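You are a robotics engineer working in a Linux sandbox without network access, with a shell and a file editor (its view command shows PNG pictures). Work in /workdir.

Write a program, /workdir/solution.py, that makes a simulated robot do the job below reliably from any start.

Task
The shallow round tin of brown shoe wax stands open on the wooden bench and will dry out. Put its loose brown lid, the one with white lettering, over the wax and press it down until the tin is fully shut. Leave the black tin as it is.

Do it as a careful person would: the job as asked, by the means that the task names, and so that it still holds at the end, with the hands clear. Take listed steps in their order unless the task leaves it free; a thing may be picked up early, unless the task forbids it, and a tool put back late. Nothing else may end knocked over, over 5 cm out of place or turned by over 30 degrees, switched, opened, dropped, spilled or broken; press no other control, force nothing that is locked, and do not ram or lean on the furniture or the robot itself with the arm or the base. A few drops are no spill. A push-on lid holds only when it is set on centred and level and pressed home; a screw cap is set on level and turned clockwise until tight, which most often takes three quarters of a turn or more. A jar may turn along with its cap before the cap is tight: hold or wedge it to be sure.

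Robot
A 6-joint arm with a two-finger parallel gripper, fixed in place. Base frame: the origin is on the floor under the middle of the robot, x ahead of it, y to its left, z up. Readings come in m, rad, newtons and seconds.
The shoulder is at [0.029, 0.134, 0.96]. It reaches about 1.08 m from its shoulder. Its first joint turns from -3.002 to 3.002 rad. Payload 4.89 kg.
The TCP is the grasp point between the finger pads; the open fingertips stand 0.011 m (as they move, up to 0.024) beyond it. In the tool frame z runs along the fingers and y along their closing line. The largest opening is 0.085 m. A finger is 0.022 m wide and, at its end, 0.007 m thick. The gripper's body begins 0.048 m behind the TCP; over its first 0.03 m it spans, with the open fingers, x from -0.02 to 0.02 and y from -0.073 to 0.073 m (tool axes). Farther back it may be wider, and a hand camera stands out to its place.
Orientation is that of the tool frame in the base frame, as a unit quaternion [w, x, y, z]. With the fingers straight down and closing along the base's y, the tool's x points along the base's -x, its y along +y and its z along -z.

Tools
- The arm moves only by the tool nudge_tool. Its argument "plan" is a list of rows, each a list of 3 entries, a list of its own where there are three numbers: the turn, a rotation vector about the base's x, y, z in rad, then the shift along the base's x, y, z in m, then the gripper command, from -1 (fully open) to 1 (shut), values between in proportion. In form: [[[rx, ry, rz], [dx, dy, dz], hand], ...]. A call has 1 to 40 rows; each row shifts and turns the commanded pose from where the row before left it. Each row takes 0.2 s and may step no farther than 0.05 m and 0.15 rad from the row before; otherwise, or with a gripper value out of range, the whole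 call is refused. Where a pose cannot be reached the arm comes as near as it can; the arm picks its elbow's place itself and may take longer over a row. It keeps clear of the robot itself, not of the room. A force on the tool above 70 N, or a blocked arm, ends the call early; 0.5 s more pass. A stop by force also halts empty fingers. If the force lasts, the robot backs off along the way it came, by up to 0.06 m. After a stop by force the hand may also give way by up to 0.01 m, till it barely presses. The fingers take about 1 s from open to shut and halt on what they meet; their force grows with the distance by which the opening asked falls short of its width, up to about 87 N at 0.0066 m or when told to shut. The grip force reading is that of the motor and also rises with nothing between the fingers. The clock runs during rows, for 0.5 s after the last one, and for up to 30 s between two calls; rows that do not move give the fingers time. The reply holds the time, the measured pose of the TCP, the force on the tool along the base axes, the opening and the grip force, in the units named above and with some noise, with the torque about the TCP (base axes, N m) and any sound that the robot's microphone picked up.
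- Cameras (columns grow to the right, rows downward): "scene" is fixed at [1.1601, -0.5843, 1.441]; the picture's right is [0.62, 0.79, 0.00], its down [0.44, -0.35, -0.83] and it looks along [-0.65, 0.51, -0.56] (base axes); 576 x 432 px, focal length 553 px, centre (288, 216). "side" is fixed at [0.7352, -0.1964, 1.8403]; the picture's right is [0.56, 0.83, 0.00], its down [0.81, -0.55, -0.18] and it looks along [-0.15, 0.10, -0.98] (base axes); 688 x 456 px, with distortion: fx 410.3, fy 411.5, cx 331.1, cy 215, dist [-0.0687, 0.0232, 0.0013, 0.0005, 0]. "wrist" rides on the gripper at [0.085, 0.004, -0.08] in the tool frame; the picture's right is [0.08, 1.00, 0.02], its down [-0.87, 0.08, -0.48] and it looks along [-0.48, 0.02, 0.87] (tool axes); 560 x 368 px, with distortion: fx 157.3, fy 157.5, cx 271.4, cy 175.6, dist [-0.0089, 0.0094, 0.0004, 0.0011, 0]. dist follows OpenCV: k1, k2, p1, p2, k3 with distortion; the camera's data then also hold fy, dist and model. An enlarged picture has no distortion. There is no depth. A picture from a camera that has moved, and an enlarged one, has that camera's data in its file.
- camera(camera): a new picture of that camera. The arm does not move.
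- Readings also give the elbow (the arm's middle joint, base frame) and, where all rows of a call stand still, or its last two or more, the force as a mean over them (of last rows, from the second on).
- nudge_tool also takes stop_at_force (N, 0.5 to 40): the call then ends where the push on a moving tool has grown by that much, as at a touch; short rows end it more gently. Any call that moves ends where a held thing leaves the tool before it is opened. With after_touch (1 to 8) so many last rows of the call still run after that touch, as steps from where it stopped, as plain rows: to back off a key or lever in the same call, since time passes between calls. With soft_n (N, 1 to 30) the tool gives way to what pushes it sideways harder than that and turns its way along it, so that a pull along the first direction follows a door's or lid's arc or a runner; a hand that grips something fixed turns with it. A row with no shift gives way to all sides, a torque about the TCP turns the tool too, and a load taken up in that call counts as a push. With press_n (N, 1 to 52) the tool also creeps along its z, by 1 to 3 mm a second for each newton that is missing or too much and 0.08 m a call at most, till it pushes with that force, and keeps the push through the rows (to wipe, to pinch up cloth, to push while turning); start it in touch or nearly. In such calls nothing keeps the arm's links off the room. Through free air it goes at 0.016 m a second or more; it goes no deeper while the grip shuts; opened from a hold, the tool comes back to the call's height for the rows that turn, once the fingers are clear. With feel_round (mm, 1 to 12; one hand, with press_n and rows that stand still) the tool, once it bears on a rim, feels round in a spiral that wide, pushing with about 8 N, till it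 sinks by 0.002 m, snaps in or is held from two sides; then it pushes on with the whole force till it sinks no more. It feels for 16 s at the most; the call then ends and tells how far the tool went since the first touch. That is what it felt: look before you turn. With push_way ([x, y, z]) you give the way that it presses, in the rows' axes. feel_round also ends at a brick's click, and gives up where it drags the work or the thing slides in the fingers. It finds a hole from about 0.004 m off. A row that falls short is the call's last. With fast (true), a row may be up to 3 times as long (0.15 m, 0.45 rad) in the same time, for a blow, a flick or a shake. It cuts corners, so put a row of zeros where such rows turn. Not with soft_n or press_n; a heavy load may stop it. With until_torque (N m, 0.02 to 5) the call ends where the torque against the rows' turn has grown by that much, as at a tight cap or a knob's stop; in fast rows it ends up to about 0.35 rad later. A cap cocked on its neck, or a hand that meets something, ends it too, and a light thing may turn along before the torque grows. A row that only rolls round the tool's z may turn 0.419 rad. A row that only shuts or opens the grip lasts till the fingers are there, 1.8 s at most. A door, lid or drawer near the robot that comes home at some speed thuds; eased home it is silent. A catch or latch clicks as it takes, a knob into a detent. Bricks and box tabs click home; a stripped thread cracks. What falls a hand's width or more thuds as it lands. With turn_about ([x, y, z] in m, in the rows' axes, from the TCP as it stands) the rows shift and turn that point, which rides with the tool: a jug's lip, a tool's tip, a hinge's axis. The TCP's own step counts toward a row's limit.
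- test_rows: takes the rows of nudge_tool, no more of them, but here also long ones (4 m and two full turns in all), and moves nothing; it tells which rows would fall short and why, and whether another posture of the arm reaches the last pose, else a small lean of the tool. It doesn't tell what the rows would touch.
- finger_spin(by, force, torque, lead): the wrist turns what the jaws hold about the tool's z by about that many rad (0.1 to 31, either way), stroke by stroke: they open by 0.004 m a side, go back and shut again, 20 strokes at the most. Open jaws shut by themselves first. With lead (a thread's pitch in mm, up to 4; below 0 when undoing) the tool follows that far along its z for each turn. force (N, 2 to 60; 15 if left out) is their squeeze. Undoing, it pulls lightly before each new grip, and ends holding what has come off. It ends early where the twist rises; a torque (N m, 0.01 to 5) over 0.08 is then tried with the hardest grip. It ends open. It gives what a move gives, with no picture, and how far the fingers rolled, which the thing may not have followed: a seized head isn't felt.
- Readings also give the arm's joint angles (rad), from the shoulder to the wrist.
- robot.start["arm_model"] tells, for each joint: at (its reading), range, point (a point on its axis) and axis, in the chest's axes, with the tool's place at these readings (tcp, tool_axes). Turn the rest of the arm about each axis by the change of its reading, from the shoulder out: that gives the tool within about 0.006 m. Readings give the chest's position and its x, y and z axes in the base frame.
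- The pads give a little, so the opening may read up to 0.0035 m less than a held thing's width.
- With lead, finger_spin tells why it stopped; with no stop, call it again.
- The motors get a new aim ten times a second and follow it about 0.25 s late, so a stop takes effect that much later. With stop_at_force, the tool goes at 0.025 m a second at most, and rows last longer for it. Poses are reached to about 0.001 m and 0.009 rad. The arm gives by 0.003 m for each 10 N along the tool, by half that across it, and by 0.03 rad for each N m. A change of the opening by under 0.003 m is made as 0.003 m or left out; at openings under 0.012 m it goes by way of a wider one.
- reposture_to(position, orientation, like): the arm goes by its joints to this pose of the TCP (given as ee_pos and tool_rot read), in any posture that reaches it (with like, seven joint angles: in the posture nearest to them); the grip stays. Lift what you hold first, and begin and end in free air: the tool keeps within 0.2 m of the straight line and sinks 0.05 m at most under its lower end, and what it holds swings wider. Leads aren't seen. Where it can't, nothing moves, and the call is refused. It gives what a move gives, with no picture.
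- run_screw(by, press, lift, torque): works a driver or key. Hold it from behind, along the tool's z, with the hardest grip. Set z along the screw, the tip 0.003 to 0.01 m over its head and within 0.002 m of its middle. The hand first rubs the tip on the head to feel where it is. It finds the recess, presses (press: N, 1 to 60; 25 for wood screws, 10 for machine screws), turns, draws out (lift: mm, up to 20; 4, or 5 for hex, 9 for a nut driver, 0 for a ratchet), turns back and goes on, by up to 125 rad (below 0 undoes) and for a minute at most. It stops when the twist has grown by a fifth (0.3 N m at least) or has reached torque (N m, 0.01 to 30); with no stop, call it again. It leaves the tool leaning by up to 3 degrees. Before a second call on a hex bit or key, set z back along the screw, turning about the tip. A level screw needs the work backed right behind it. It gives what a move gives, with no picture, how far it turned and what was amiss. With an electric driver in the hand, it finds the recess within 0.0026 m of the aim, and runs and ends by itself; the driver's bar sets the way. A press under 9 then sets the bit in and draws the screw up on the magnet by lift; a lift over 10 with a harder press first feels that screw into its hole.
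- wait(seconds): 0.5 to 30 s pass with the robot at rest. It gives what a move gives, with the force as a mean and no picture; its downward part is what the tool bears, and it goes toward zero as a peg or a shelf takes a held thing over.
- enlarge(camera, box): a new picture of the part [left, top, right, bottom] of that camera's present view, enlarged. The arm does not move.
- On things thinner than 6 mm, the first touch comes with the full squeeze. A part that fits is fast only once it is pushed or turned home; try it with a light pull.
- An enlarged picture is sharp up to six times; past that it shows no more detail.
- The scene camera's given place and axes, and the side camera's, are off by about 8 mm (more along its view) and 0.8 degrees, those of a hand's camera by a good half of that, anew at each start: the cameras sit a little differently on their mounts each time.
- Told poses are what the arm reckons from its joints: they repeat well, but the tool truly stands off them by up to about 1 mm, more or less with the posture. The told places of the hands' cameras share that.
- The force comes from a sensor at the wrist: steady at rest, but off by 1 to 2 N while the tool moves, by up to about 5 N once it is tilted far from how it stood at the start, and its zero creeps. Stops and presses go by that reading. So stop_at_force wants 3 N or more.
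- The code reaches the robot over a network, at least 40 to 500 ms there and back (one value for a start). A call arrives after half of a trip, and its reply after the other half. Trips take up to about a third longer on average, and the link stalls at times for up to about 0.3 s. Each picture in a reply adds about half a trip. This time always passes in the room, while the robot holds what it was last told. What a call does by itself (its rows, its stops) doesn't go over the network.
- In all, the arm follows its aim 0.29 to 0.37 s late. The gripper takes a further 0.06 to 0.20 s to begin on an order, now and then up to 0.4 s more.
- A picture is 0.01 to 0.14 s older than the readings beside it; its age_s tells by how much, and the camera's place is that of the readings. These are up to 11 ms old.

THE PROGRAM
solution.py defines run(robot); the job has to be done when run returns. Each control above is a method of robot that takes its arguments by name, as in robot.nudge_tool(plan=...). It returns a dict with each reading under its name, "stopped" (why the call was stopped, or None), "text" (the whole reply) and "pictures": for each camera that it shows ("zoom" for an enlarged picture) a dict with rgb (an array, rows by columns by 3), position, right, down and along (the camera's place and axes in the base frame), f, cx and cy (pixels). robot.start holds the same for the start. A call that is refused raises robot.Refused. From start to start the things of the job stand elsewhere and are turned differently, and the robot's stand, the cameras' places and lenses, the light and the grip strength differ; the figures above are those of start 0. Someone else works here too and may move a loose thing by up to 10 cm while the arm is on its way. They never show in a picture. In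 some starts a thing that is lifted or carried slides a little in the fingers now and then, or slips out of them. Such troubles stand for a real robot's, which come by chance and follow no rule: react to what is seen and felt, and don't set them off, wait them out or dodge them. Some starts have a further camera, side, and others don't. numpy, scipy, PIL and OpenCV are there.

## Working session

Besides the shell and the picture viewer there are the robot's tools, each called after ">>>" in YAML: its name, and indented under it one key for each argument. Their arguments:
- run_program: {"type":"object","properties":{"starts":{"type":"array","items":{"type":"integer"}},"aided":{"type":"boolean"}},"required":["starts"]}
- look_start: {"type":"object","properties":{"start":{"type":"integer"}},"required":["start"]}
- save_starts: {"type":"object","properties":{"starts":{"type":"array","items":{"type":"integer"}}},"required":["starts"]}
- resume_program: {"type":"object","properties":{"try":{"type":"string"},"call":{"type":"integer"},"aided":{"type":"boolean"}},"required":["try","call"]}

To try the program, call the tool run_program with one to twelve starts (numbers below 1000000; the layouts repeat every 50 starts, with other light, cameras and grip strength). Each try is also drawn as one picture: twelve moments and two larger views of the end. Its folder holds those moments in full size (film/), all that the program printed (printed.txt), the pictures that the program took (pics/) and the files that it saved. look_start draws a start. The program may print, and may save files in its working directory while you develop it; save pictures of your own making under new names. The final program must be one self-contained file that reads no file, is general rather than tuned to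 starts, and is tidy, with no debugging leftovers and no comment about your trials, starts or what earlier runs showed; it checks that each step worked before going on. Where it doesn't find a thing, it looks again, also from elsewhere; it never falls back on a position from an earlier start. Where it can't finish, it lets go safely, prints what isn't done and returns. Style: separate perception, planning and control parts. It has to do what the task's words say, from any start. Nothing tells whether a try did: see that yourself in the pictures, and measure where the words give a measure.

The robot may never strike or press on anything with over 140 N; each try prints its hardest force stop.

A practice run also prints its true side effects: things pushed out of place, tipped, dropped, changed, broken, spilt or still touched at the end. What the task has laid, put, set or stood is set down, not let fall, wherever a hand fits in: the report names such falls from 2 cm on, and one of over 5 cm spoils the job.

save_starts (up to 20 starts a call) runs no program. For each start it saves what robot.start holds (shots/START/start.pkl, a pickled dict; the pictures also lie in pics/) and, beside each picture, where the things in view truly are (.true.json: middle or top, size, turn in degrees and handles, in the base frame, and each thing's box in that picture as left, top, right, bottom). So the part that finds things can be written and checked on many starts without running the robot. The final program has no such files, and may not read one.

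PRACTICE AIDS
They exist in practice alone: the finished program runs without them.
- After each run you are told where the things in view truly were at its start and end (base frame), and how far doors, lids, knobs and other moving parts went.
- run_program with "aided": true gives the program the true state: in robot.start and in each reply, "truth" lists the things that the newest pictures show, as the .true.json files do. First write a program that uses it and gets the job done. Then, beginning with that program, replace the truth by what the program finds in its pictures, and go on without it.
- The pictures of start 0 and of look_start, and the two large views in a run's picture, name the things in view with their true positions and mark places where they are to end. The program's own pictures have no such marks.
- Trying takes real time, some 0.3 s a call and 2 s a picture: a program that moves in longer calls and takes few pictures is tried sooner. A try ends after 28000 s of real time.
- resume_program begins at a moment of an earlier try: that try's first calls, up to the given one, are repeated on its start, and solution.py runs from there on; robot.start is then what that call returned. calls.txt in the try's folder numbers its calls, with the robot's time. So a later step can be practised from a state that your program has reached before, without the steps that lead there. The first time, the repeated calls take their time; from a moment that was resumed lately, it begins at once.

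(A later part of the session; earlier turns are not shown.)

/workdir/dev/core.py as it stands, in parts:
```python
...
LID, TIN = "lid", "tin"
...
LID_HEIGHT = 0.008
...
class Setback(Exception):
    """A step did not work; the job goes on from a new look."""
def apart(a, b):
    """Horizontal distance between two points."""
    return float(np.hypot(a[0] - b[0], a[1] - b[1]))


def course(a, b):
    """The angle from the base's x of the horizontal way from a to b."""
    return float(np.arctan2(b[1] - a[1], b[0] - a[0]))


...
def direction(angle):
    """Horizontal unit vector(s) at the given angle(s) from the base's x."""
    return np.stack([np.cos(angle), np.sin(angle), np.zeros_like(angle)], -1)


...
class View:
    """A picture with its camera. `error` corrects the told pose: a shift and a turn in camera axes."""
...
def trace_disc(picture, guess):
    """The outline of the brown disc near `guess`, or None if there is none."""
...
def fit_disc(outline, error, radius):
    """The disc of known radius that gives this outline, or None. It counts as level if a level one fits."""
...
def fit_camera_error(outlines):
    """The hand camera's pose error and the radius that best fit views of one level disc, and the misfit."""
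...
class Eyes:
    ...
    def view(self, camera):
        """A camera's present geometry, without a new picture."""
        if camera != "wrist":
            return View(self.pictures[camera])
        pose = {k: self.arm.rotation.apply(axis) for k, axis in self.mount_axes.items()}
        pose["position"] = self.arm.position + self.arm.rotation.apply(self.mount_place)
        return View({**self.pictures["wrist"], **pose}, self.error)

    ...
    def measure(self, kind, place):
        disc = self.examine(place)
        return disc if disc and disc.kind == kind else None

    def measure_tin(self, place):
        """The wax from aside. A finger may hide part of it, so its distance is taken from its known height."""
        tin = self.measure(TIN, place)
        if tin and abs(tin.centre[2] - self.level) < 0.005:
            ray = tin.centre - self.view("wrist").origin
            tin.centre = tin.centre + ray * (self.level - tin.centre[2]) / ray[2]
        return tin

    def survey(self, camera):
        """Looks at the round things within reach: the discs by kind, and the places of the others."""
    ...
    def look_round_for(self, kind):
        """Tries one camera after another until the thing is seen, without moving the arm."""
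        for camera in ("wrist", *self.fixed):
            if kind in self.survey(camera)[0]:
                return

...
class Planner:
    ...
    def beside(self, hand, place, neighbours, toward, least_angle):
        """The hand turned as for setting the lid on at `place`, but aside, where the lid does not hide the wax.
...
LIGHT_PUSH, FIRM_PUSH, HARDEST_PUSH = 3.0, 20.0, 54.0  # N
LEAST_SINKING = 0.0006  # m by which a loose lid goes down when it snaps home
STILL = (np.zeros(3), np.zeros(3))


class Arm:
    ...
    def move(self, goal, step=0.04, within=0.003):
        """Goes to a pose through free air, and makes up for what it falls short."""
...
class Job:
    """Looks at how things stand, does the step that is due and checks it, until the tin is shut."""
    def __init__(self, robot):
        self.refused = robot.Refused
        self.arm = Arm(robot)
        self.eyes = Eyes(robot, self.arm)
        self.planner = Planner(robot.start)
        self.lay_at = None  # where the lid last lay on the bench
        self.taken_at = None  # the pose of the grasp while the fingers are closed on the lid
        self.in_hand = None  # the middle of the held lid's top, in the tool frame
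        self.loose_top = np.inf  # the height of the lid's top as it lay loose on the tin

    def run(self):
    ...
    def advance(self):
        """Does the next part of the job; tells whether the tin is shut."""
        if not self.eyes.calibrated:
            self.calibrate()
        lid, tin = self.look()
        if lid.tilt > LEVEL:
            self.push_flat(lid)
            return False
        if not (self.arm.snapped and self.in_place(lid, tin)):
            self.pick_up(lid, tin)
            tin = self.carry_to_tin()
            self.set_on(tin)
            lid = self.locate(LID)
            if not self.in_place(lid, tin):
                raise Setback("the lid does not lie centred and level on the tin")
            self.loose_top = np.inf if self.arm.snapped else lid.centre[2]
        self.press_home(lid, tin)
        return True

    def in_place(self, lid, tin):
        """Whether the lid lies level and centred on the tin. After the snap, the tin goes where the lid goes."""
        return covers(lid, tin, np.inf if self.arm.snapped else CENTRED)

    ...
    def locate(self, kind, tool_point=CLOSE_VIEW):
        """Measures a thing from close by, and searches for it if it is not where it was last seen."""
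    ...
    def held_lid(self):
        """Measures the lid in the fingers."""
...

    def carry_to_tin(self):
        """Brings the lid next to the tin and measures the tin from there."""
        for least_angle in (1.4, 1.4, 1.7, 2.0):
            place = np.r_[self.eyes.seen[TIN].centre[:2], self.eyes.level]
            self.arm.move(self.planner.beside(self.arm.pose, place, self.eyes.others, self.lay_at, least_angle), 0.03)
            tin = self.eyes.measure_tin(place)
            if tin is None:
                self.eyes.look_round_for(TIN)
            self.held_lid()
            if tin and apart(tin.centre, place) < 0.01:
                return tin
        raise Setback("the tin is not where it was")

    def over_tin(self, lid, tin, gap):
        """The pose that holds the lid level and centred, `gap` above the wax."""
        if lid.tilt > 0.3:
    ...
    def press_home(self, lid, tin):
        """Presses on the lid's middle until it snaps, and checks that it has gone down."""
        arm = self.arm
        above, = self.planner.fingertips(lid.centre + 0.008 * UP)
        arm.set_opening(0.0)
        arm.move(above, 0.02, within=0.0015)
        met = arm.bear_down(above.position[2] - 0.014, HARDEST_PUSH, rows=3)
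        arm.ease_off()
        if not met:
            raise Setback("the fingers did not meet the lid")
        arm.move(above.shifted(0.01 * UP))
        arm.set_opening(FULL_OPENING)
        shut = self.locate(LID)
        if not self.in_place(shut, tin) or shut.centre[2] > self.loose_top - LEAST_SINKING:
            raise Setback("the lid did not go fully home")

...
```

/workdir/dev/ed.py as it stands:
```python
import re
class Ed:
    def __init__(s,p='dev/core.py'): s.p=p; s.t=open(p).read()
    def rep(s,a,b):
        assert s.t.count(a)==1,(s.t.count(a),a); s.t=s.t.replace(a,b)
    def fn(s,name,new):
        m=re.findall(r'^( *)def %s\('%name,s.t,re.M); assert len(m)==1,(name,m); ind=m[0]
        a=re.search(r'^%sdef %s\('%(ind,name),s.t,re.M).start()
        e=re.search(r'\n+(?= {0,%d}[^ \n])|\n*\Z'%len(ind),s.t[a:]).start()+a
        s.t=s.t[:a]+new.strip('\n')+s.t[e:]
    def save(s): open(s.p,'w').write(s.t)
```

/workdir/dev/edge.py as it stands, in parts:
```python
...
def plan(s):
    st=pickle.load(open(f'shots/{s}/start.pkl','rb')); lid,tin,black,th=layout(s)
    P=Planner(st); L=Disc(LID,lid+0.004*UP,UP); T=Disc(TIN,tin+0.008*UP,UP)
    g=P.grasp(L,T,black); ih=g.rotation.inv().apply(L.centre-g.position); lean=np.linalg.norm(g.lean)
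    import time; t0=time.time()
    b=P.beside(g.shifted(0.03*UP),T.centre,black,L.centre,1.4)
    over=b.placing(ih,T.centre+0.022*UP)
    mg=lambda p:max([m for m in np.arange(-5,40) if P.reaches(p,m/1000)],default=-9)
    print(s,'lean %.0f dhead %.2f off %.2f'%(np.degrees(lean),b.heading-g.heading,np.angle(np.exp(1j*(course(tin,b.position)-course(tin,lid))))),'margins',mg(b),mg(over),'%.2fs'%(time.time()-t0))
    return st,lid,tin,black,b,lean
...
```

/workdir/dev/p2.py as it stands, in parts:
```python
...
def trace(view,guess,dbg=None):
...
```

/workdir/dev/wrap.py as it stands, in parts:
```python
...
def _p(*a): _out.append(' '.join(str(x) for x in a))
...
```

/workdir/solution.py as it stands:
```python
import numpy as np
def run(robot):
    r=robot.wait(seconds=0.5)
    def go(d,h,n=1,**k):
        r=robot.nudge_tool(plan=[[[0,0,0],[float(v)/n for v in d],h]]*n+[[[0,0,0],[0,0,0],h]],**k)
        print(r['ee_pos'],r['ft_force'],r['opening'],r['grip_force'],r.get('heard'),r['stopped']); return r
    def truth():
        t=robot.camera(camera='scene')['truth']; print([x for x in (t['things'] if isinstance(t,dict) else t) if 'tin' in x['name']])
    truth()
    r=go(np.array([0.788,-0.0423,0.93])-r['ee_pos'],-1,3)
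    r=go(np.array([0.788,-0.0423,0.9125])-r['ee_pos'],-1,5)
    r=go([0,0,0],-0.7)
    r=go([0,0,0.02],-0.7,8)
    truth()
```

```bash
cd /workdir && cp dev/core.py solution.py; grep -H "BEFORE\|AFTER" runs/*/trace.txt; echo; echo "runs with 'shut' but no snap:"; for d in runs/*/; do if [ -f $d/trace.txt ] && grep -q "tin is shut" $d/printed.txt && ! grep -q "snap" $d/trace.txt; then echo $d; fi; done; echo "with snap:"; grep -l snap runs/*/trace.txt | wc -l; grep -h "HEARD" runs/*/trace.txt | sed 's/.*HEARD/HEARD/' | cut -c1-60 | sort | uniq -c
cat > dev/acc.py <<'EOF'
import pickle,glob,sys,re,numpy as np
sys.path.insert(0,'dev')
from core import *
from multiprocessing import Pool
def one(f):
    try: log,tr=pickle.load(open(f,'rb'))
    except Exception: return None
    cal=[trace_disc(p,g) for p,g,k,w in tr if w=='calibrate' and k=='lid'][:5]
    if len(cal)<5 or not all(cal): return None
    err,rad,mis=fit_camera_error(cal)
    if mis>0.6: return None
    T=log[0][2].get('truth'); 
    if T is None: return None
    T=T['things'] if isinstance(T,dict) else T
    out=[]
    for p,g,k,w in tr:
        if k and np.linalg.norm(np.array(p['position'])-g)<0.4:
            o=trace_disc(p,g); d=o and fit_disc(o,err,rad)
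            if d: out.append((w,d.kind,d.centre,View(p,err).origin,len(o.pixels)/240,d.tilt))
        if w=='locate': break
    return f.split('/')[1],rad,[np.array(t['centre']) for t in T if t['name']=='shoe wax tin'],out
fs=sorted(sum((glob.glob(f'runs/{n}*/log.pkl') for n in ('010','011','015','016','028','032','039','036')),[]))
with Pool(4) as P: R=[r for r in P.map(one,fs) if r]
pickle.dump(R,open('dev/acc.pkl','wb')); print(len(R))
EOF
python3 dev/acc.py
```

```text
runs/006_start1/trace.txt:* BEFORE (3.6 5.1 8.5) 6.3
runs/006_start1/trace.txt:* AFTER (3.5 5.5 8.5) False
runs/006_start1/trace.txt:* BEFORE (2.5 4.2 8.4) 4.9
runs/006_start1/trace.txt:* AFTER (2.8 4.3 8.6) False
runs/006_start1/trace.txt:* BEFORE (2.6 2.7 8.3) 3.7
runs/006_start1/trace.txt:* AFTER (2.5 2.1 8.4) False
runs/006_start1/trace.txt:* BEFORE (1.5 2.6 8.4) 3.0
runs/006_start1/trace.txt:* AFTER (1.1 3.2 8.3) True
runs/006_start4/trace.txt:* BEFORE (4.0 5.9 8.6) 7.1
runs/006_start4/trace.txt:* AFTER (3.9 5.9 8.5) False
runs/006_start4/trace.txt:* BEFORE (2.1 4.2 8.6) 4.7
runs/006_start4/trace.txt:* AFTER (1.9 4.0 8.4) False
runs/006_start4/trace.txt:* BEFORE (1.8 3.2 8.6) 3.6
runs/006_start4/trace.txt:* AFTER (1.2 3.7 8.5) False
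runs/006_start4/trace.txt:* BEFORE (1.4 2.3 8.3) 2.7
runs/006_start4/trace.txt:* AFTER (1.4 2.8 8.6) True

runs with 'shut' but no snap:
runs/008_start10/
runs/008_start12/
runs/008_start23/
runs/008_start7/
with snap:
106
    104 HEARD snap
      1 HEARD thud
56
```

```bash
cd /workdir && tail -22 runs/006_start1/trace.txt | cut -c1-170; echo; tail -22 runs/006_start4/trace.txt | cut -c1-170; echo; cat runs/008_start10/printed.txt; tail -5 runs/008_start10/trace.txt | cut -c1-170; echo; grep -n "" runs/036_start36/trace.txt | awk -F: '$1>330' | cut -c1-170 | grep -v "look \|pick_up"
```

```text
  m 185.0 set_on (791.2 -384.4 913.7) F [0.3, -0.7, -0.4] o 0.0768 37.6 el 0.866   
  m 186.6 set_on (791.7 -384.8 910.3) F [0.1, -0.5, 0.3] o 0.0768 37.9 el 0.867  stopped in row 4: the force on the tool changed by as much a 
 see 165 set_on/held_lid wrist (792.2 -384.7 903.6) -> ('lid', '(792.1 -384.4 903.3)', 0.0, 'tool', '(0.3 -0.5 7.0)')
  m 188.3 set_on/release (791.7 -384.7 910.3) F [0.1, -0.3, -0.1] o 0.0852 0.1 el 0.867   
  m 189.3 locate (791.4 -384.2 945.1) F [-0.3, -0.2, -0.3] o 0.0852 0.0 el 0.824   
  m 190.5 locate (777.5 -380.5 983.5) F [0.1, 0.3, -1.4] o 0.0852 0.1 el 0.813   
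 see 169 locate wrist (792.1 -384.4 903.3) -> ('lid', '(792.0 -384.4 902.8)', 0.0, 'tool', '(15.3 -0.2 80.6)')
* BEFORE (1.5 2.6 8.4) 3.0
  m 193.2 press_home (777.6 -380.4 983.6) F [-0.3, 0.6, -1.1] o 0.0 77.5 el 0.812   
  m 194.6 press_home (792.0 -384.4 934.0) F [0.3, -0.3, -0.5] o 0.0 77.0 el 0.833   
  m 196.4 press_home (792.2 -384.8 926.6) F [-0.1, 0.0, 0.0] o 0.0 86.4 el 0.843  stopped in row 5: the force on the tool changed by as much a 
  m 198.9 press_home (793.1 -385.5 926.0) F [-0.6, 1.1, 25.6] o 0.0 86.4 el 0.846 25  
  m 201.5 press_home (793.4 -385.6 925.9) F [-0.6, -0.3, 38.9] o 0.0 86.5 el 0.85 40  
  m 204.0 press_home (793.9 -385.4 925.5) F [-1.7, 0.5, 52.7] o 0.0 86.0 el 0.852 52  
  m 205.2 press_home/ease_off (793.8 -385.2 925.8) F [1.7, -1.4, 24.8] o 0.0 86.7 el 0.841   
  m 206.3 press_home/ease_off (792.5 -384.7 927.1) F [-0.5, 0.6, -0.3] o 0.0 75.7 el 0.834   HEARD snap
  m 207.5 press_home/ease_off (792.7 -384.7 942.6) F [0.3, -0.6, -1.2] o 0.0 76.7 el 0.806   
  m 208.4 press_home (791.7 -384.4 944.9) F [0.0, 0.1, -0.8] o 0.0 76.3 el 0.808   
  m 210.7 press_home (791.6 -384.1 945.1) F [-0.3, 0.5, -0.3] o 0.0852 0.1 el 0.817   
  m 211.9 press_home/locate (777.8 -380.3 982.8) F [-0.6, -0.3, -0.4] o 0.0852 0.2 el 0.824   
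 see 182 press_home/locate wrist (792.0 -384.4 902.8) -> ('lid', '(791.6 -383.8 902.8)', 0.0, 'tool', '(14.1 -0.7 80.1)')
* AFTER (1.1 3.2 8.3) True

  m 199.6 set_on (953.1 -340.1 924.8) F [0.5, -0.4, 0.7] o 0.0768 23.2 el 0.45   
  m 201.2 set_on (953.0 -340.2 922.4) F [0.6, -0.8, 1.3] o 0.0768 23.6 el 0.461  stopped in row 3: the force on the tool changed by as much a 
 see 158 set_on/held_lid wrist (951.7 -339.7 912.8) -> ('lid', '(951.9 -339.6 912.6)', 0.0, 'tool', '(-4.1 -0.4 9.0)')
  m 203.2 set_on/release (953.1 -340.1 922.5) F [0.8, -0.2, 0.7] o 0.0853 0.0 el 0.461   
  m 204.5 locate (952.9 -339.3 954.9) F [0.7, -0.8, 0.3] o 0.0853 0.2 el 0.396   
  m 205.7 locate (920.2 -335.2 987.4) F [1.2, -1.8, 0.5] o 0.0853 0.1 el 0.38   
 see 162 locate wrist (951.9 -339.6 912.6) -> ('lid', '(951.8 -339.5 912.2)', 0.0, 'tool', '(15.1 -0.8 80.3)')
* BEFORE (1.4 2.3 8.3) 2.7
  m 208.8 press_home (920.3 -335.0 987.5) F [0.8, -1.2, 0.7] o 0.0 34.8 el 0.377   
  m 210.3 press_home (953.0 -339.6 946.5) F [0.1, -1.0, 0.1] o 0.0 34.8 el 0.508   
  m 212.1 press_home (953.0 -339.7 938.1) F [1.4, -1.5, 1.2] o 0.0 38.9 el 0.525  stopped in row 5: the force on the tool changed by as much a 
  m 214.8 press_home (952.9 -340.1 937.4) F [0.6, -0.1, 24.3] o 0.0 38.9 el 0.552 25  
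  m 217.5 press_home (953.1 -340.4 937.1) F [0.3, 0.3, 39.6] o 0.0 39.0 el 0.564 40  
  m 220.2 press_home (953.4 -340.4 936.9) F [0.2, 0.2, 52.4] o 0.0 39.1 el 0.576 52  
  m 221.4 press_home/ease_off (953.8 -340.7 937.2) F [1.2, -1.4, 30.8] o 0.0 39.5 el 0.552   
  m 222.7 press_home/ease_off (953.6 -340.5 937.7) F [1.2, -2.3, 7.8] o 0.0 39.0 el 0.529   
  m 224.0 press_home/ease_off (953.1 -339.2 948.7) F [-0.2, -0.2, 0.1] o 0.0 35.0 el 0.501   HEARD snap
  m 225.0 press_home (953.5 -340.3 955.8) F [0.5, -0.5, -0.2] o 0.0 34.6 el 0.478   
  m 227.5 press_home (953.0 -340.3 955.8) F [0.6, -0.7, 0.3] o 0.0853 0.0 el 0.492   
  m 228.7 press_home/locate (920.2 -334.1 987.5) F [1.2, -0.2, -0.9] o 0.0853 0.2 el 0.405   
 see 175 press_home/locate wrist (951.8 -339.5 912.2) -> ('lid', '(951.8 -338.9 912.5)', 0.0, 'tool', '(14.9 -0.7 80.1)')
* AFTER (1.4 2.8 8.6) True

The brown tin is shut.
!! SETBACK  the arm does not get to its aim
  m 112.3 let_go (866.3 -449.6 929.1) F [0.7, -0.7, -0.3] o 0.0767 34.1 el 0.463   
  m 115.4 let_go (866.3 -449.9 902.9) F [-0.3, -0.6, 0.1] o 0.0767 33.7 el 0.501  stopped in row 12: the force on the tool changed by as much  
  m 117.0 let_go/release (866.3 -450.0 902.9) F [0.1, -0.5, -0.4] o 0.0853 0.0 el 0.501   
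  m 118.2 let_go (866.6 -450.0 951.5) F [0.5, -0.7, -0.8] o 0.0853 0.1 el 0.375   

331:  m 431.6 set_on/release (781.5 -503.9 917.2) F [-0.1, -0.3, 0.0] o 0.0852 0.0 el 0.574   
332:  m 432.8 locate (781.2 -503.0 951.3) F [-0.1, 0.1, -1.0] o 0.0852 0.2 el 0.482   
333:  m 434.7 locate (766.1 -504.2 988.5) F [0.1, 0.3, -0.8] o 0.0852 0.0 el 0.363   
334: see 331 locate wrist (780.7 -503.6 908.7) -> ('lid', '(780.9 -503.6 908.3)', 0.0, 'tool', '(14.8 -1.1 80.2)')
335:  m 437.5 press_home (766.1 -504.2 988.3) F [0.2, 0.5, -0.9] o 0.0 50.2 el 0.363   
336:  m 439.6 press_home (785.2 -505.7 942.0) F [0.0, -0.6, -0.8] o 0.0 50.6 el 0.749   
337:  m 441.0 press_home (785.2 -505.6 939.0) F [0.1, -0.1, -0.6] o 0.0 50.0 el 0.754   
338:  m 442.3 press_home (785.3 -505.8 936.1) F [-0.4, 0.1, -0.6] o 0.0 50.1 el 0.759   
339:  m 443.7 press_home (785.3 -505.8 933.3) F [-0.2, 0.0, 0.5] o 0.0 51.9 el 0.763   
340:  m 445.0 press_home (785.2 -505.8 933.2) F [-0.6, 0.1, 4.8] o 0.0 67.8 el 0.764   
341:  m 446.4 press_home (785.2 -505.8 933.2) F [-0.3, 0.4, 9.7] o 0.0 68.0 el 0.766   
342:  m 447.7 press_home (785.2 -505.8 933.2) F [-0.5, 0.4, 14.8] o 0.0 67.4 el 0.768   
343:  m 449.1 press_home (785.2 -505.9 933.1) F [-0.8, 0.8, 19.7] o 0.0 68.1 el 0.77   
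344:  m 450.4 press_home (785.3 -506.0 933.1) F [-1.1, 1.2, 24.5] o 0.0 67.8 el 0.771   
345:  m 451.8 press_home (785.4 -506.2 933.1) F [-1.3, 1.5, 29.1] o 0.0 68.3 el 0.771   
346:  m 453.1 press_home (785.4 -506.4 933.1) F [-1.7, 2.2, 33.9] o 0.0 67.9 el 0.771   
347:  m 454.5 press_home (785.4 -506.5 933.1) F [-1.2, 0.6, 38.2] o 0.0 67.7 el 0.778   
348:  m 455.8 press_home (785.5 -506.6 933.1) F [-1.2, 1.1, 42.9] o 0.0 67.5 el 0.778   
349:  m 457.2 press_home (785.6 -506.7 933.0) F [-1.7, 1.2, 47.8] o 0.0 67.5 el 0.78   
350:  m 458.5 press_home (785.8 -506.9 933.0) F [-1.7, 1.4, 52.5] o 0.0 67.8 el 0.78   
351:  m 459.9 press_home (786.1 -506.8 933.2) F [-1.9, 2.0, 57.2] o 0.0 68.2 el 0.78   
352:  m 461.1 press_home (786.2 -506.9 933.4) F [0.9, -2.3, 31.4] o 0.0 67.9 el 0.775   
353:  m 462.2 press_home (785.4 -506.2 933.0) F [0.9, -2.1, 8.0] o 0.0 67.4 el 0.768   
354:  m 463.4 press_home (785.5 -506.0 944.9) F [-0.1, -0.1, -1.3] o 0.0 50.1 el 0.74   
355:  m 464.5 press_home (786.5 -505.9 951.4) F [-0.3, 0.5, -1.3] o 0.0 49.7 el 0.724   
356:  m 466.9 press_home (786.5 -505.9 951.3) F [-0.2, 0.2, -1.8] o 0.0848 0.1 el 0.726   
357:  m 469.0 press_home/locate (765.6 -503.0 988.6) F [0.2, 0.3, -0.2] o 0.0848 0.1 el 0.353   
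358: see 355 press_home/locate wrist (780.9 -503.6 908.3) -> ('lid', '(781.3 -504.2 908.5)', 0.0, 'tool', '(16.2 1.1 80.0)')
359:!! SETBACK press_home the lid did not go fully home
360:  m 470.6 let_go/release (765.6 -503.0 988.5) F [0.3, 0.3, -0.3] o 0.0848 0.1 el 0.353   
361:  m 471.7 let_go (765.9 -503.7 988.9) F [0.7, 0.4, -0.5] o 0.0848 0.0 el 0.368   
362:  m 474.3 look/locate (767.1 -512.5 987.8) F [0.1, 0.4, -1.1] o 0.0848 0.0 el 0.422   
363: see 359 look/locate wrist (781.3 -504.2 908.5) -> ('lid', '(781.2 -504.6 908.1)', 0.0, 'tool', '(14.0 1.5 80.0)')
364:  m 476.3 look/locate (703.1 -448.9 988.4) F [0.3, -1.1, -1.4] o 0.0848 0.0 el 0.962   
365: see 361 look/locate wrist (781.2 -504.6 908.1) -> ('lid', '(781.5 -504.5 908.5)', 0.0, 'tool', '(16.0 94.8 80.0)')
367:* LOOK (1.3 -1.6 7.6) tilt 0.00 tin (780.2 -503.0 900.9)
368:* GRASP lean 0.0 spin 0.98
376:  m 487.9 carry_to_tin (725.8 -592.4 929.6) F [0.4, 0.5, -0.8] o 0.076 75.6 el 0.293   
377: see 372 carry_to_tin wrist (780.2 -503.0 900.9) -> ('tin', '(778.5 -501.0 900.6)', 0.0, 'tool', '(94.1 -48.4 27.9)')
378: see 373 carry_to_tin/held_lid wrist (726.0 -592.4 922.6) -> ('lid', '(726.2 -592.3 923.0)', 0.0, 'tool', '(0.4 0.1 6.6)')
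379:  m 490.5 set_on (777.8 -501.5 929.7) F [0.0, 0.0, -0.9] o 0.076 75.2 el 0.475   
380: see 375 set_on/held_lid wrist (778.2 -501.3 923.1) -> ('lid', '(778.3 -501.4 922.1)', 0.0, 'tool', '(0.5 0.2 7.6)')
381:  m 492.1 set_on (778.7 -500.7 920.5) F [0.4, 0.3, -0.3] o 0.076 75.4 el 0.503   
382:  m 493.1 set_on (778.6 -500.5 919.7) F [0.8, 0.4, -0.1] o 0.076 75.6 el 0.504   
383:  m 494.0 set_on (778.7 -500.7 918.5) F [1.0, 0.4, -0.7] o 0.076 75.0 el 0.506   
384:  m 495.0 set_on (778.7 -500.7 918.1) F [0.5, 0.5, 0.0] o 0.076 75.5 el 0.508   
385:  m 495.9 set_on (778.6 -500.7 918.0) F [0.5, 0.3, 2.2] o 0.076 74.7 el 0.508   
386:  m 496.9 set_on (778.5 -500.6 918.0) F [0.7, 0.3, 3.7] o 0.076 75.2 el 0.511   
387:  m 498.0 set_on (778.5 -500.6 918.0) F [0.9, 0.4, 2.2] o 0.076 75.1 el 0.51   
388: see 383 set_on/held_lid wrist (779.0 -500.6 910.4) -> ('lid', '(779.1 -500.4 910.7)', 0.0, 'tool', '(0.7 0.1 7.3)')
389:  m 500.0 set_on/release (778.1 -500.8 917.2) F [0.4, 0.4, -0.4] o 0.0852 0.0 el 0.513   
390:  m 501.3 locate (778.3 -500.7 951.6) F [0.2, 0.0, -1.3] o 0.0852 0.1 el 0.405   
391:  m 502.9 locate (765.0 -509.5 990.1) F [0.5, 0.1, -0.8] o 0.0852 0.2 el 0.456   
392: see 387 locate wrist (779.1 -500.4 910.7) -> ('lid', '(778.9 -500.6 909.7)', 0.0, 'tool', '(15.0 0.5 80.7)')
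393:  m 505.6 press_home (765.1 -509.4 990.0) F [0.4, 0.2, -1.1] o 0.0 62.3 el 0.456   
394:  m 509.0 press_home (780.2 -501.4 942.0) F [0.2, 0.3, -0.7] o 0.0 62.3 el 0.435   
395:  m 510.1 press_home (778.6 -500.8 941.4) F [0.4, 0.1, -0.4] o 0.0 62.8 el 0.435   
396:  m 511.5 press_home (778.6 -500.7 939.1) F [0.2, 0.0, -0.2] o 0.0 62.0 el 0.442   
397:  m 512.8 press_home (778.6 -500.8 935.0) F [0.4, 0.6, -0.5] o 0.0 62.1 el 0.452   
398:  m 514.2 press_home (778.4 -500.7 933.0) F [0.5, 0.1, 1.8] o 0.0 62.1 el 0.461   
399:  m 515.5 press_home (778.4 -500.7 932.9) F [0.5, 0.5, 5.8] o 0.0 67.6 el 0.464   
400:  m 516.9 press_home (778.4 -500.8 932.9) F [0.1, 0.6, 10.7] o 0.0 68.2 el 0.468   
401:  m 518.2 press_home (778.4 -501.0 932.8) F [-0.4, 0.8, 15.6] o 0.0 67.6 el 0.469   
402:  m 519.6 press_home (778.6 -501.2 932.8) F [0.0, 1.1, 20.3] o 0.0 67.1 el 0.469   
403:  m 521.0 press_home (778.5 -501.1 932.7) F [0.3, 0.0, 25.2] o 0.0 68.0 el 0.478   
404:  m 522.3 press_home (778.6 -501.2 932.6) F [0.4, 0.1, 30.4] o 0.0 67.5 el 0.482   
405:  m 523.6 press_home (778.6 -501.1 932.5) F [0.3, 0.3, 35.6] o 0.0 68.3 el 0.487   
406:  m 525.0 press_home (778.7 -500.7 931.7) F [0.1, 0.6, 39.5] o 0.0 68.0 el 0.487   HEARD snap
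407:  m 526.1 press_home (778.8 -500.9 931.8) F [0.5, 0.7, 12.0] o 0.0 67.8 el 0.468   
408:  m 527.3 press_home (778.6 -500.9 939.9) F [-0.5, 0.2, -1.3] o 0.0 62.4 el 0.436   
409:  m 528.5 press_home (778.7 -500.0 951.9) F [0.3, 0.4, -1.1] o 0.0 62.1 el 0.386   
410:  m 530.6 press_home (778.6 -500.0 952.2) F [0.2, 0.1, -1.2] o 0.0852 0.2 el 0.398   
411:  m 534.0 press_home/locate (765.6 -510.1 989.7) F [0.3, 0.1, -1.1] o 0.0852 0.1 el 0.452   
412: see 407 press_home/locate wrist (778.9 -500.6 909.7) -> ('lid', '(779.2 -500.8 908.6)', 0.0, 'tool', '(15.2 -0.3 81.4)')
```

```bash
cd /workdir && cat > dev/acc2.py <<'EOF'
import pickle,numpy as np
np.set_printoptions(precision=1,suppress=True,sign=' ',floatmode='fixed')
R=pickle.load(open('dev/acc.pkl','rb'))
for name,rad,T,out in R:
    tins=[o for o in out if o[1]=='tin' and not o[0].startswith('calibrate')]
    if not tins or not T: continue
    t=min(T,key=lambda p:np.linalg.norm(p-tins[-1][2]))+[0,0,0.008]
    cal=[o for o in out if o[0]=='calibrate']
    lidz=[1000*(o[2][2]+0.008-t[2]) for o in out if o[1]=='lid' and o[0] in('calibrate','look/locate','pick_up')]
    print(name,'r%.2f'%(rad*1000),'lidz',np.array(lidz[:7]),*['| %s %s %.2f'%(o[0][-6:],1000*(o[2]-t),o[4]) for o in tins[:3]])
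EOF
python3 dev/acc2.py
```

```text
010_start1 r34.93 lidz [ 0.1 -0.4 -0.5 -0.7  0.1 -0.8 -0.2] | locate [-0.2  0.9 -1.5] 1.00 | to_tin [ 0.1  1.2 -0.9] 0.54
010_start13 r34.88 lidz [ 0.5  0.4  0.5  0.5  0.7  0.5  0.7] | look [-0.1  0.6 -0.2] 1.00 | to_tin [-0.2  0.6 -0.1] 1.00
010_start14 r34.84 lidz [-0.1 -0.2 -0.4 -0.3 -0.0 -0.1 -0.3] | look [ 0.2  1.0 -1.2] 0.52 | to_tin [ 0.7  1.1 -1.5] 1.00
010_start16 r34.85 lidz [ 0.6  0.6  0.7  0.4  1.1  0.5  0.6] | look [-0.4  0.1 -0.0] 1.00 | to_tin [-0.3 -0.0  0.1] 1.00
010_start17 r34.92 lidz [ 0.7  0.6  0.6  0.6  1.1  0.6  0.7] | look [ 0.9  1.2 -0.4] 1.00 | to_tin [ 0.3  1.0 -0.1] 1.00
010_start18 r34.85 lidz [ 0.3  0.2 -0.0 -0.1  0.1  0.0 -0.3] | look [ 0.7  0.1  0.0] 1.00 | to_tin [ 0.5 -0.0 -0.4] 1.00
010_start19 r34.88 lidz [ 1.1  0.9  1.1  0.7  1.3  1.0  0.8] | look [-0.1 -0.6  1.2] 1.00 | to_tin [-0.2 -0.8  1.0] 0.88
010_start20 r34.92 lidz [ 0.4  0.1 -0.1 -0.2  0.5 -0.1 -0.0] | look [ 0.1 -0.2 -0.6] 0.76 | to_tin [ 0.4  0.1 -0.5] 1.00 | to_tin [ 0.3 -0.1 -0.2] 1.00
010_start21 r34.80 lidz [ 0.2  0.2  0.8  0.2  0.5  0.4  0.4] | look [-0.9 -0.2  1.0] 0.59 | to_tin [-1.0  0.3  0.0] 0.86
010_start22 r34.78 lidz [ 0.4 -0.1 -0.8 -0.6  0.1 -0.3 -0.8] | locate [-0.4 -0.5 -1.6] 0.88 | locate [-0.5 -0.3 -1.5] 0.86 | locate [-0.2 -0.4 -1.5] 0.87
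010_start24 r34.93 lidz [ 0.7  0.7  0.8  0.9  1.0  1.2  1.0] | look [ 0.7  0.4 -0.4] 1.00 | to_tin [ 0.6  0.4 -0.1] 1.00
010_start25 r34.93 lidz [-0.6 -1.0 -1.1 -1.0 -0.6 -1.1 -0.7] | look [ 0.4  0.8 -2.5] 0.54 | to_tin [ 0.6  0.9 -1.9] 1.00
011_start122 r34.92 lidz [ 1.1  1.0  0.4  0.6  1.2  0.7  0.5] | locate [ 0.0 -0.4  0.2] 0.92 | to_tin [ 0.0  0.1  0.9] 0.59
011_start22 r34.81 lidz [ 0.2 -0.3 -1.2 -0.8 -0.1 -0.9 -1.0] | locate [-0.3 -0.3 -2.0] 0.89 | to_tin [-0.6 -0.2 -0.6] 0.61
011_start26 r34.91 lidz [ 0.1  0.1 -0.1 -0.3 -0.2 -0.3 -0.1] | look [-0.4  0.9 -0.7] 0.99 | to_tin [-0.8  1.0 -0.6] 1.00
011_start27 r35.04 lidz [-0.5 -0.2 -0.6 -0.6 -0.2 -0.3 -0.2] | look [ 0.3  0.2  0.0] 1.00 | to_tin [ 0.4  0.2  0.2] 0.93
011_start29 r35.03 lidz [ 0.8  0.6  0.3  0.5  0.9  0.3  0.9] | look [ 1.3  1.3 -0.5] 1.00 | to_tin [ 1.0  1.1 -0.1] 1.00
011_start51 r34.99 lidz [-1.1 -0.3  0.1 -0.2 -0.1 -0.4  0.1] | look [-0.4  1.2 -0.2] 1.00 | to_tin [-0.6  0.9 -0.3] 0.69
011_start54 r34.94 lidz [ 0.3  0.3  0.1  0.2  0.3  0.2  0.3] | look [-0.5  0.1 -0.7] 0.98 | to_tin [-0.8  0.3 -0.6] 1.00
011_start65 r34.98 lidz [-0.1  0.2 -0.2 -0.1  0.3  0.4  0.0] | look [-0.1  1.2 -0.7] 1.00 | to_tin [-0.1  1.1 -0.8] 1.00
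011_start69 r34.96 lidz [ 0.8  0.6  0.4  0.4  1.1  0.5  0.9] | look [ 0.3 -0.6  0.5] 1.00 | to_tin [ 0.4 -0.8  0.9] 0.86
011_start72 r34.81 lidz [ 0.0 -0.5 -0.8 -0.6 -0.4 -0.8 -0.8] | locate [-1.3 -0.3 -1.1] 0.85 | to_tin [-1.2 -0.1 -0.5] 0.61
011_start73 r34.94 lidz [ 0.2  0.1 -0.0 -0.1  0.4  0.3 -0.1] | look [ 0.2 -0.2 -0.6] 0.81 | to_tin [ 0.2 -0.1 -0.2] 1.00
011_start78 r34.89 lidz [ 0.9  0.6  0.9  0.7  1.0  0.7  0.7] | look [ 0.8  0.1  0.4] 0.71 | to_tin [ 0.8  0.3  0.3] 1.00
016_start0 r34.91 lidz [-1.6 -1.7 -1.7 -1.6 -1.3 -1.5 -1.6] | look [ 0.2  0.2 -2.1] 1.00 | to_tin [ 0.0  0.6 -2.1] 1.00
016_start30 r34.91 lidz [ 0.8  0.7  0.4  0.7  0.6  0.7  0.8] | look [-0.7  0.4 -0.3] 1.00 | to_tin [-0.7  0.0 -0.1] 1.00
016_start44 r34.92 lidz [ 0.9  0.7  0.5  0.7  0.9  0.6  0.5] | locate [-0.3  0.4  0.0] 1.00 | to_tin [ 0.3  0.2  0.4] 1.00 | look [-6.5 -0.4  0.2] 1.00
028_start1 r34.92 lidz [ 0.3 -0.2 -0.1 -0.6  0.1 -0.2 -0.2] | locate [-0.4  1.1 -1.5] 1.00 | to_tin [ 0.3  1.7 -1.3] 0.65
028_start17 r34.95 lidz [ 0.6  0.6  0.4  0.3  1.0  0.5  0.5] | look [ 1.0  1.2 -0.2] 1.00 | to_tin [ 0.0  0.9 -0.1] 1.00
028_start205 r34.98 lidz [ 0.2 -0.2 -0.2 -0.4  0.2 -0.5 -0.4] | look [ 0.5 -0.2 -0.4] 1.00 | to_tin [ 0.1 -0.4 -0.5] 1.00
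028_start21 r34.80 lidz [ 0.2  0.2  0.9  0.1  0.3  0.4  0.4] | look [-0.8 -0.0  0.4] 0.58 | to_tin [-0.7  0.3 -0.2] 0.87
028_start24 r34.90 lidz [ 1.1  1.3  1.0  1.5  1.4  1.2  1.3] | look [ 0.5  0.6 -0.3] 1.00 | to_tin [ 0.2  0.7  0.0] 1.00
028_start28 r34.87 lidz [ 1.0  0.4  0.2  0.3  0.5  0.3  0.1] | locate [-0.7 -0.9 -0.4] 1.00 | to_tin [-0.6 -0.8 -0.1] 1.00
028_start33 r35.03 lidz [-0.5 -0.8 -1.0 -0.9 -0.2 -0.6 -0.7] | locate [ 0.4  1.3 -1.6] 1.00 | to_tin [ 1.0  1.9 -1.1] 1.00
028_start44 r34.91 lidz [ 1.1  0.7  0.6  0.8  0.9  0.7  0.6] | locate [-0.4  0.5  0.2] 1.00 | to_tin [ 0.1  0.2  0.6] 1.00
028_start54 r34.91 lidz [ 0.3  0.3  0.2  0.2  0.2  0.1  0.2] | look [-0.3 -0.3 -0.6] 0.97 | to_tin [-0.5  0.2 -0.4] 1.00
028_start6 r34.82 lidz [ 0.6  0.1  0.2  0.4  0.7  0.2  0.2] | look [-0.3  0.1  0.1] 1.00 | to_tin [-0.6 -0.4 -0.0] 1.00
032_start14 r34.91 lidz [-0.2 -0.2 -0.5 -0.5  0.1 -0.1 -0.3] | look [ 0.8  1.2 -0.8] 0.53 | to_tin [ 0.6  0.9 -0.9] 1.00
032_start17 r34.91 lidz [ 0.8  0.7  0.7  0.6  1.1  0.7  0.6] | look [ 0.9  1.1 -0.0] 1.00 | to_tin [ 0.1  0.8  0.1] 1.00
032_start205 r34.96 lidz [ 0.5  0.0 -0.1  0.0  0.3  0.1  0.4] | look [ 0.4  0.1 -0.6] 1.00 | to_tin [ 0.2 -0.1 -0.3] 1.00
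032_start27 r35.01 lidz [-0.4 -0.1 -0.5 -0.5 -0.1 -0.2 -0.2] | look [ 0.4  0.1  0.2] 1.00 | to_tin [ 0.3 -0.1  0.2] 0.95
032_start33 r35.01 lidz [-0.3 -0.6 -0.8 -0.8 -0.1 -0.4 -0.5] | locate [ 0.4  1.2 -1.5] 1.00 | to_tin [ 0.9  1.5 -0.8] 1.00
032_start36 r34.89 lidz [ 2.1  1.9  2.0  1.7  2.0  1.5  1.8] | locate [-0.3 -0.0  0.8] 1.00 | to_tin [-0.4  0.4  1.1] 0.57
032_start43 r35.00 lidz [ 0.8  0.4  0.5  0.4  1.3  0.3  0.4] | look [-0.1  0.3 -0.4] 1.00 | to_tin [-0.2  0.1 -0.1] 0.82
032_start44 r34.91 lidz [ 1.1  0.8  0.6  0.8  0.9  0.8  0.6] | locate [-0.4  0.5  0.3] 1.00 | to_tin [ 0.1  0.4  0.6] 1.00
032_start49 r34.93 lidz [ 0.6  0.4  0.9  0.7  0.8  0.7  0.8] | look [ 0.1 -0.4  0.6] 0.52 | to_tin [-0.1 -0.2  0.4] 1.00
032_start86 r34.90 lidz [ 1.6  1.4  1.4  1.0  1.6  1.1  1.3] | locate [ 0.2  0.6 -0.0] 1.00 | to_tin [ 0.9  1.2  0.8] 0.60
032_start93 r34.94 lidz [-0.2 -0.1 -0.2 -0.2 -0.1 -0.3 -0.4] | look [-0.8  2.7 -0.8] 1.00 | to_tin [-0.9  2.2 -0.5] 0.88
032_start99 r34.87 lidz [-0.2 -0.4  0.1 -0.1  0.2 -0.3 -0.5] | look [ 1.5  1.2 -0.4] 0.53 | to_tin [ 1.3  1.1 -0.1] 1.00
036_start23 r35.09 lidz [ 0.0 -0.5 -0.9 -0.7  0.1 -0.6 -0.3] | look [ 1.0 -0.2 -1.3] 1.00 | to_tin [ 0.5 -0.4 -0.9] 1.00
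036_start33 r35.00 lidz [-0.6 -0.9 -1.0 -1.0 -0.3 -0.7 -0.8] | locate [ 0.5  1.2 -1.7] 1.00 | to_tin [ 0.9  1.4 -1.2] 1.00 | search [ 0.8  1.3 -2.3] 1.00
036_start35 r34.92 lidz [-0.1  0.0 -0.5 -0.1  0.3 -0.3 -0.2] | locate [-0.8 -0.4 -1.1] 1.00 | to_tin [-1.4 -0.0 -0.9] 0.84
036_start36 r34.96 lidz [ 1.9  1.8  1.7  1.7  1.9  1.3  1.7] | locate [-0.3 -0.1  0.7] 1.00 | to_tin [-0.5  0.6  0.9] 0.58
036_start45 r34.93 lidz [ 0.7  0.6  0.8  0.7  0.9  0.8  0.9] | locate [-0.6  0.5  0.1] 1.00 | to_tin [-0.8  0.7  0.6] 0.74
036_start48 r34.88 lidz [-0.1  0.6  0.3  0.4  0.4  0.7  0.4] | locate [-0.3  0.1  0.3] 1.00 | to_tin [-0.1  0.3 -0.0] 0.76
039_start227 r34.91 lidz [ 0.2  0.3  0.1 -0.0  0.7  0.1  0.1] | look [-0.8  0.3 -0.4] 1.00 | to_tin [-0.8  0.2 -0.2] 0.77
```

```bash
cd /workdir && cat > dev/replay.py <<'EOF'
import json,glob,sys,numpy as np,cv2
sys.path.insert(0,'dev')
from core import *
d=sys.argv[1]; O=[]
for f in sorted(glob.glob(d+'/pics/*_zoom.json')):
    p=json.load(open(f)); p={k:(np.array(v) if isinstance(v,list) else v) for k,v in p.items()}; p['rgb']=cv2.imread(f[:-4]+'png')[...,::-1]
    v=View(p)
    if v.origin[2]>1.3: continue
    ray=v.axes@np.r_[(v.size/2-v.middle)/v.focal,1]
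    for z in (0.89,0.91,0.925):
        o=trace_disc(p,v.origin+ray*(z-v.origin[2])/ray[2])
        if o: O.append((f[-13:-10],o)); break
cal=[o for n,o in O if o.kind==LID][1:6]; e,r,m=fit_camera_error(cal); level=fit_disc(cal[-1],e,r).centre[2]+0.008; print('misfit',m,'level',level)
for n,o in O:
    D=fit_disc(o,e,r)
    if D:
        ray=D.centre-View(o.picture,e).origin
        print(n,o.kind,np.round(D.centre*1000,1),round(len(o.pixels)/240,2),np.round(1000*(D.centre+ray*(level-D.centre[2])/ray[2]),1) if o.kind==TIN else '')
EOF
python3 dev/replay.py runs/038_start227
```

```text
misfit 0.0994432671104421 level 0.8951889024409438
007 lid [ 835.4 -201.9  886.6] 1.0 
009 tin [787.  -40.9 895.3] 1.0 [787.  -40.9 895.2]
012 lid [ 835.2 -202.1  887. ] 1.0 
015 lid [ 835.2 -202.2  886.9] 1.0 
017 lid [ 835.2 -202.   886.5] 1.0 
020 lid [ 835.2 -202.2  886.8] 1.0 
022 lid [ 835.1 -202.3  887.2] 1.0 
025 lid [ 835.3 -202.   886.5] 1.0 
027 lid [ 835.3 -202.   886.5] 0.99 
028 tin [786.4 -40.4 893.5] 1.0 [787.6 -42.3 895.2]
030 lid [ 835.1 -201.9  886.5] 1.0 
038 lid [ 835.  -201.3  915. ] 1.0 
040 tin [786.3 -40.4 893.9] 0.75 [787.6 -41.5 895.2]
041 lid [ 819.6 -139.4  914.7] 0.98 
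043 lid [787.6 -41.9 917.2] 1.0 
053 lid [787.5 -41.9 904. ] 1.0 
057 lid [787.7 -42.3 904. ] 0.98 
086 lid [787.6 -42.2 902.5] 0.98 
```

```bash
cd /workdir && python3 - <<'EOF'
import re,glob,numpy as np
dz=[]
for f in sorted(glob.glob('runs/0[123]*/trace.txt')):
    last=None
    for l in open(f):
        m=re.match(r" see (\d+) (\S+) wrist \((\S+) (\S+) (\S+)\) -> \('tin', '\((\S+) (\S+) (\S+)\)'.*'tool', '(.*)'",l)
        if m:
            p=np.array([float(v) for v in m.groups()[5:8]])
            if m[2]=='carry_to_tin':
                d=p[2]-float(m[5]); dz.append(d)
                if d<-2 or d>0.7: print(f.split('/')[1],m[1],'dz %.1f'%d,p,last,m[9])
            last=p
print(len(dz),np.percentile(dz,[1,5,25,50,75,95,99]))
EOF
```

```text
031_start36 37 dz -3.4 [ 781.5 -492.6  897.5] [ 780.6 -495.   899.6] (-28.8 -105.8 24.6)
233 [-1.5   -1.4   -1.    -0.8   -0.5   -0.2    0.036]
```

```bash
cd /workdir && python3 - <<'EOF'
import sys; sys.path.insert(0,'dev')
from ed import Ed
e=Ed()
e.rep('''    def measure_tin(self, place):
        """The wax from aside. A finger may hide part of it, so its distance is taken from its known height."""
        tin = self.measure(TIN, place)
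        if tin and abs(tin.centre[2] - self.level) < 0.005:
            ray = tin.centre - self.view("wrist").origin
            tin.centre = tin.centre + ray * (self.level - tin.centre[2]) / ray[2]
        return tin

''','')
e.fn('carry_to_tin','''
    def carry_to_tin(self):
        """Brings the lid next to the tin and measures the tin from there, until two views of it agree."""
        for least_angle in (1.55, 1.7, 1.85, 2.0, 1.7):
            place = np.r_[self.eyes.seen[TIN].centre[:2], self.eyes.level]
            self.arm.move(self.planner.beside(self.arm.pose, place, self.eyes.others, self.lay_at, least_angle), 0.03)
            tin = self.eyes.measure(TIN, place)
            if tin is None:
                self.eyes.look_round_for(TIN)
            self.held_lid()
            if tin and apart(tin.centre, place) < 0.0012:
                tin.centre[:2] = (tin.centre[:2] + place[:2]) / 2
                return tin
        raise Setback("the tin is not where it was")
''')
e.rep('''            self.loose_top = np.inf if self.arm.snapped else lid.centre[2]
''','''            self.shut_below = max(lid.centre[2] - LEAST_SINKING, tin.centre[2] + LID_HEIGHT + WIDEST_GAP)
''')
e.rep('''        self.loose_top = np.inf  # the height of the lid's top as it lay loose on the tin
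''','''        self.shut_below = np.inf  # the height that the lid's top must be under to count as home
''')
e.rep('''LEAST_SINKING = 0.0006  # m by which a loose lid goes down when it snaps home
''','''LEAST_SINKING = 0.0006  # m by which a loose lid goes down when it snaps home
WIDEST_GAP = 0.0009  # m that may be measured between the wax and a lid that is home
''')
e.rep('''        shut = self.locate(LID)
        if not self.in_place(shut, tin) or shut.centre[2] > self.loose_top - LEAST_SINKING:
''','''        if not arm.snapped:
            raise Setback("the lid did not snap on")
        shut = self.locate(LID)
        if not self.in_place(shut, tin) or shut.centre[2] > self.shut_below:
''')
e.rep('''        """Presses on the lid's middle until it snaps, and checks that it has gone down."""''',
'''        """Presses on the lid's middle, and checks that it has both snapped on and gone down."""''')
e.save()
EOF
cat > dev/x_off.py <<'EOF'
_so=Job.set_on; _offs=[0.0016]
def _set_on(self,tin):
    if _offs:
        d=_offs.pop(0); _p('* TEST off',d)
        tin.centre=tin.centre+d*direction(course(self.planner.base,tin.centre))
    return _so(self,tin)
Job.set_on=_set_on
EOF
cat dev/core.py dev/wrap.py dev/x_off.py > solution.py; sed -i 's/L.centre,1.4)/L.centre,1.55)/' dev/edge.py; python3 dev/edge.py | awk '$5>0.35 || $7>0.1 || $7<-0.1'
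```

```text
9 lean 0 dhead 0.31 off -0.12 margins 39 39 0.02s
12 lean 0 dhead 0.41 off 0.01 margins 39 39 0.02s
16 lean 0 dhead 0.88 off -0.03 margins 39 39 0.02s
19 lean 0 dhead 0.39 off 0.00 margins 39 39 0.02s
35 lean 2 dhead 0.64 off -0.04 margins 18 39 0.02s
36 lean 20 dhead 0.53 off -0.05 margins 24 39 0.01s
42 lean 7 dhead 0.39 off -0.06 margins 18 39 0.02s
45 lean 5 dhead 0.53 off -0.04 margins 27 39 0.02s
48 lean 7 dhead 0.53 off -0.06 margins 34 39 0.02s
```

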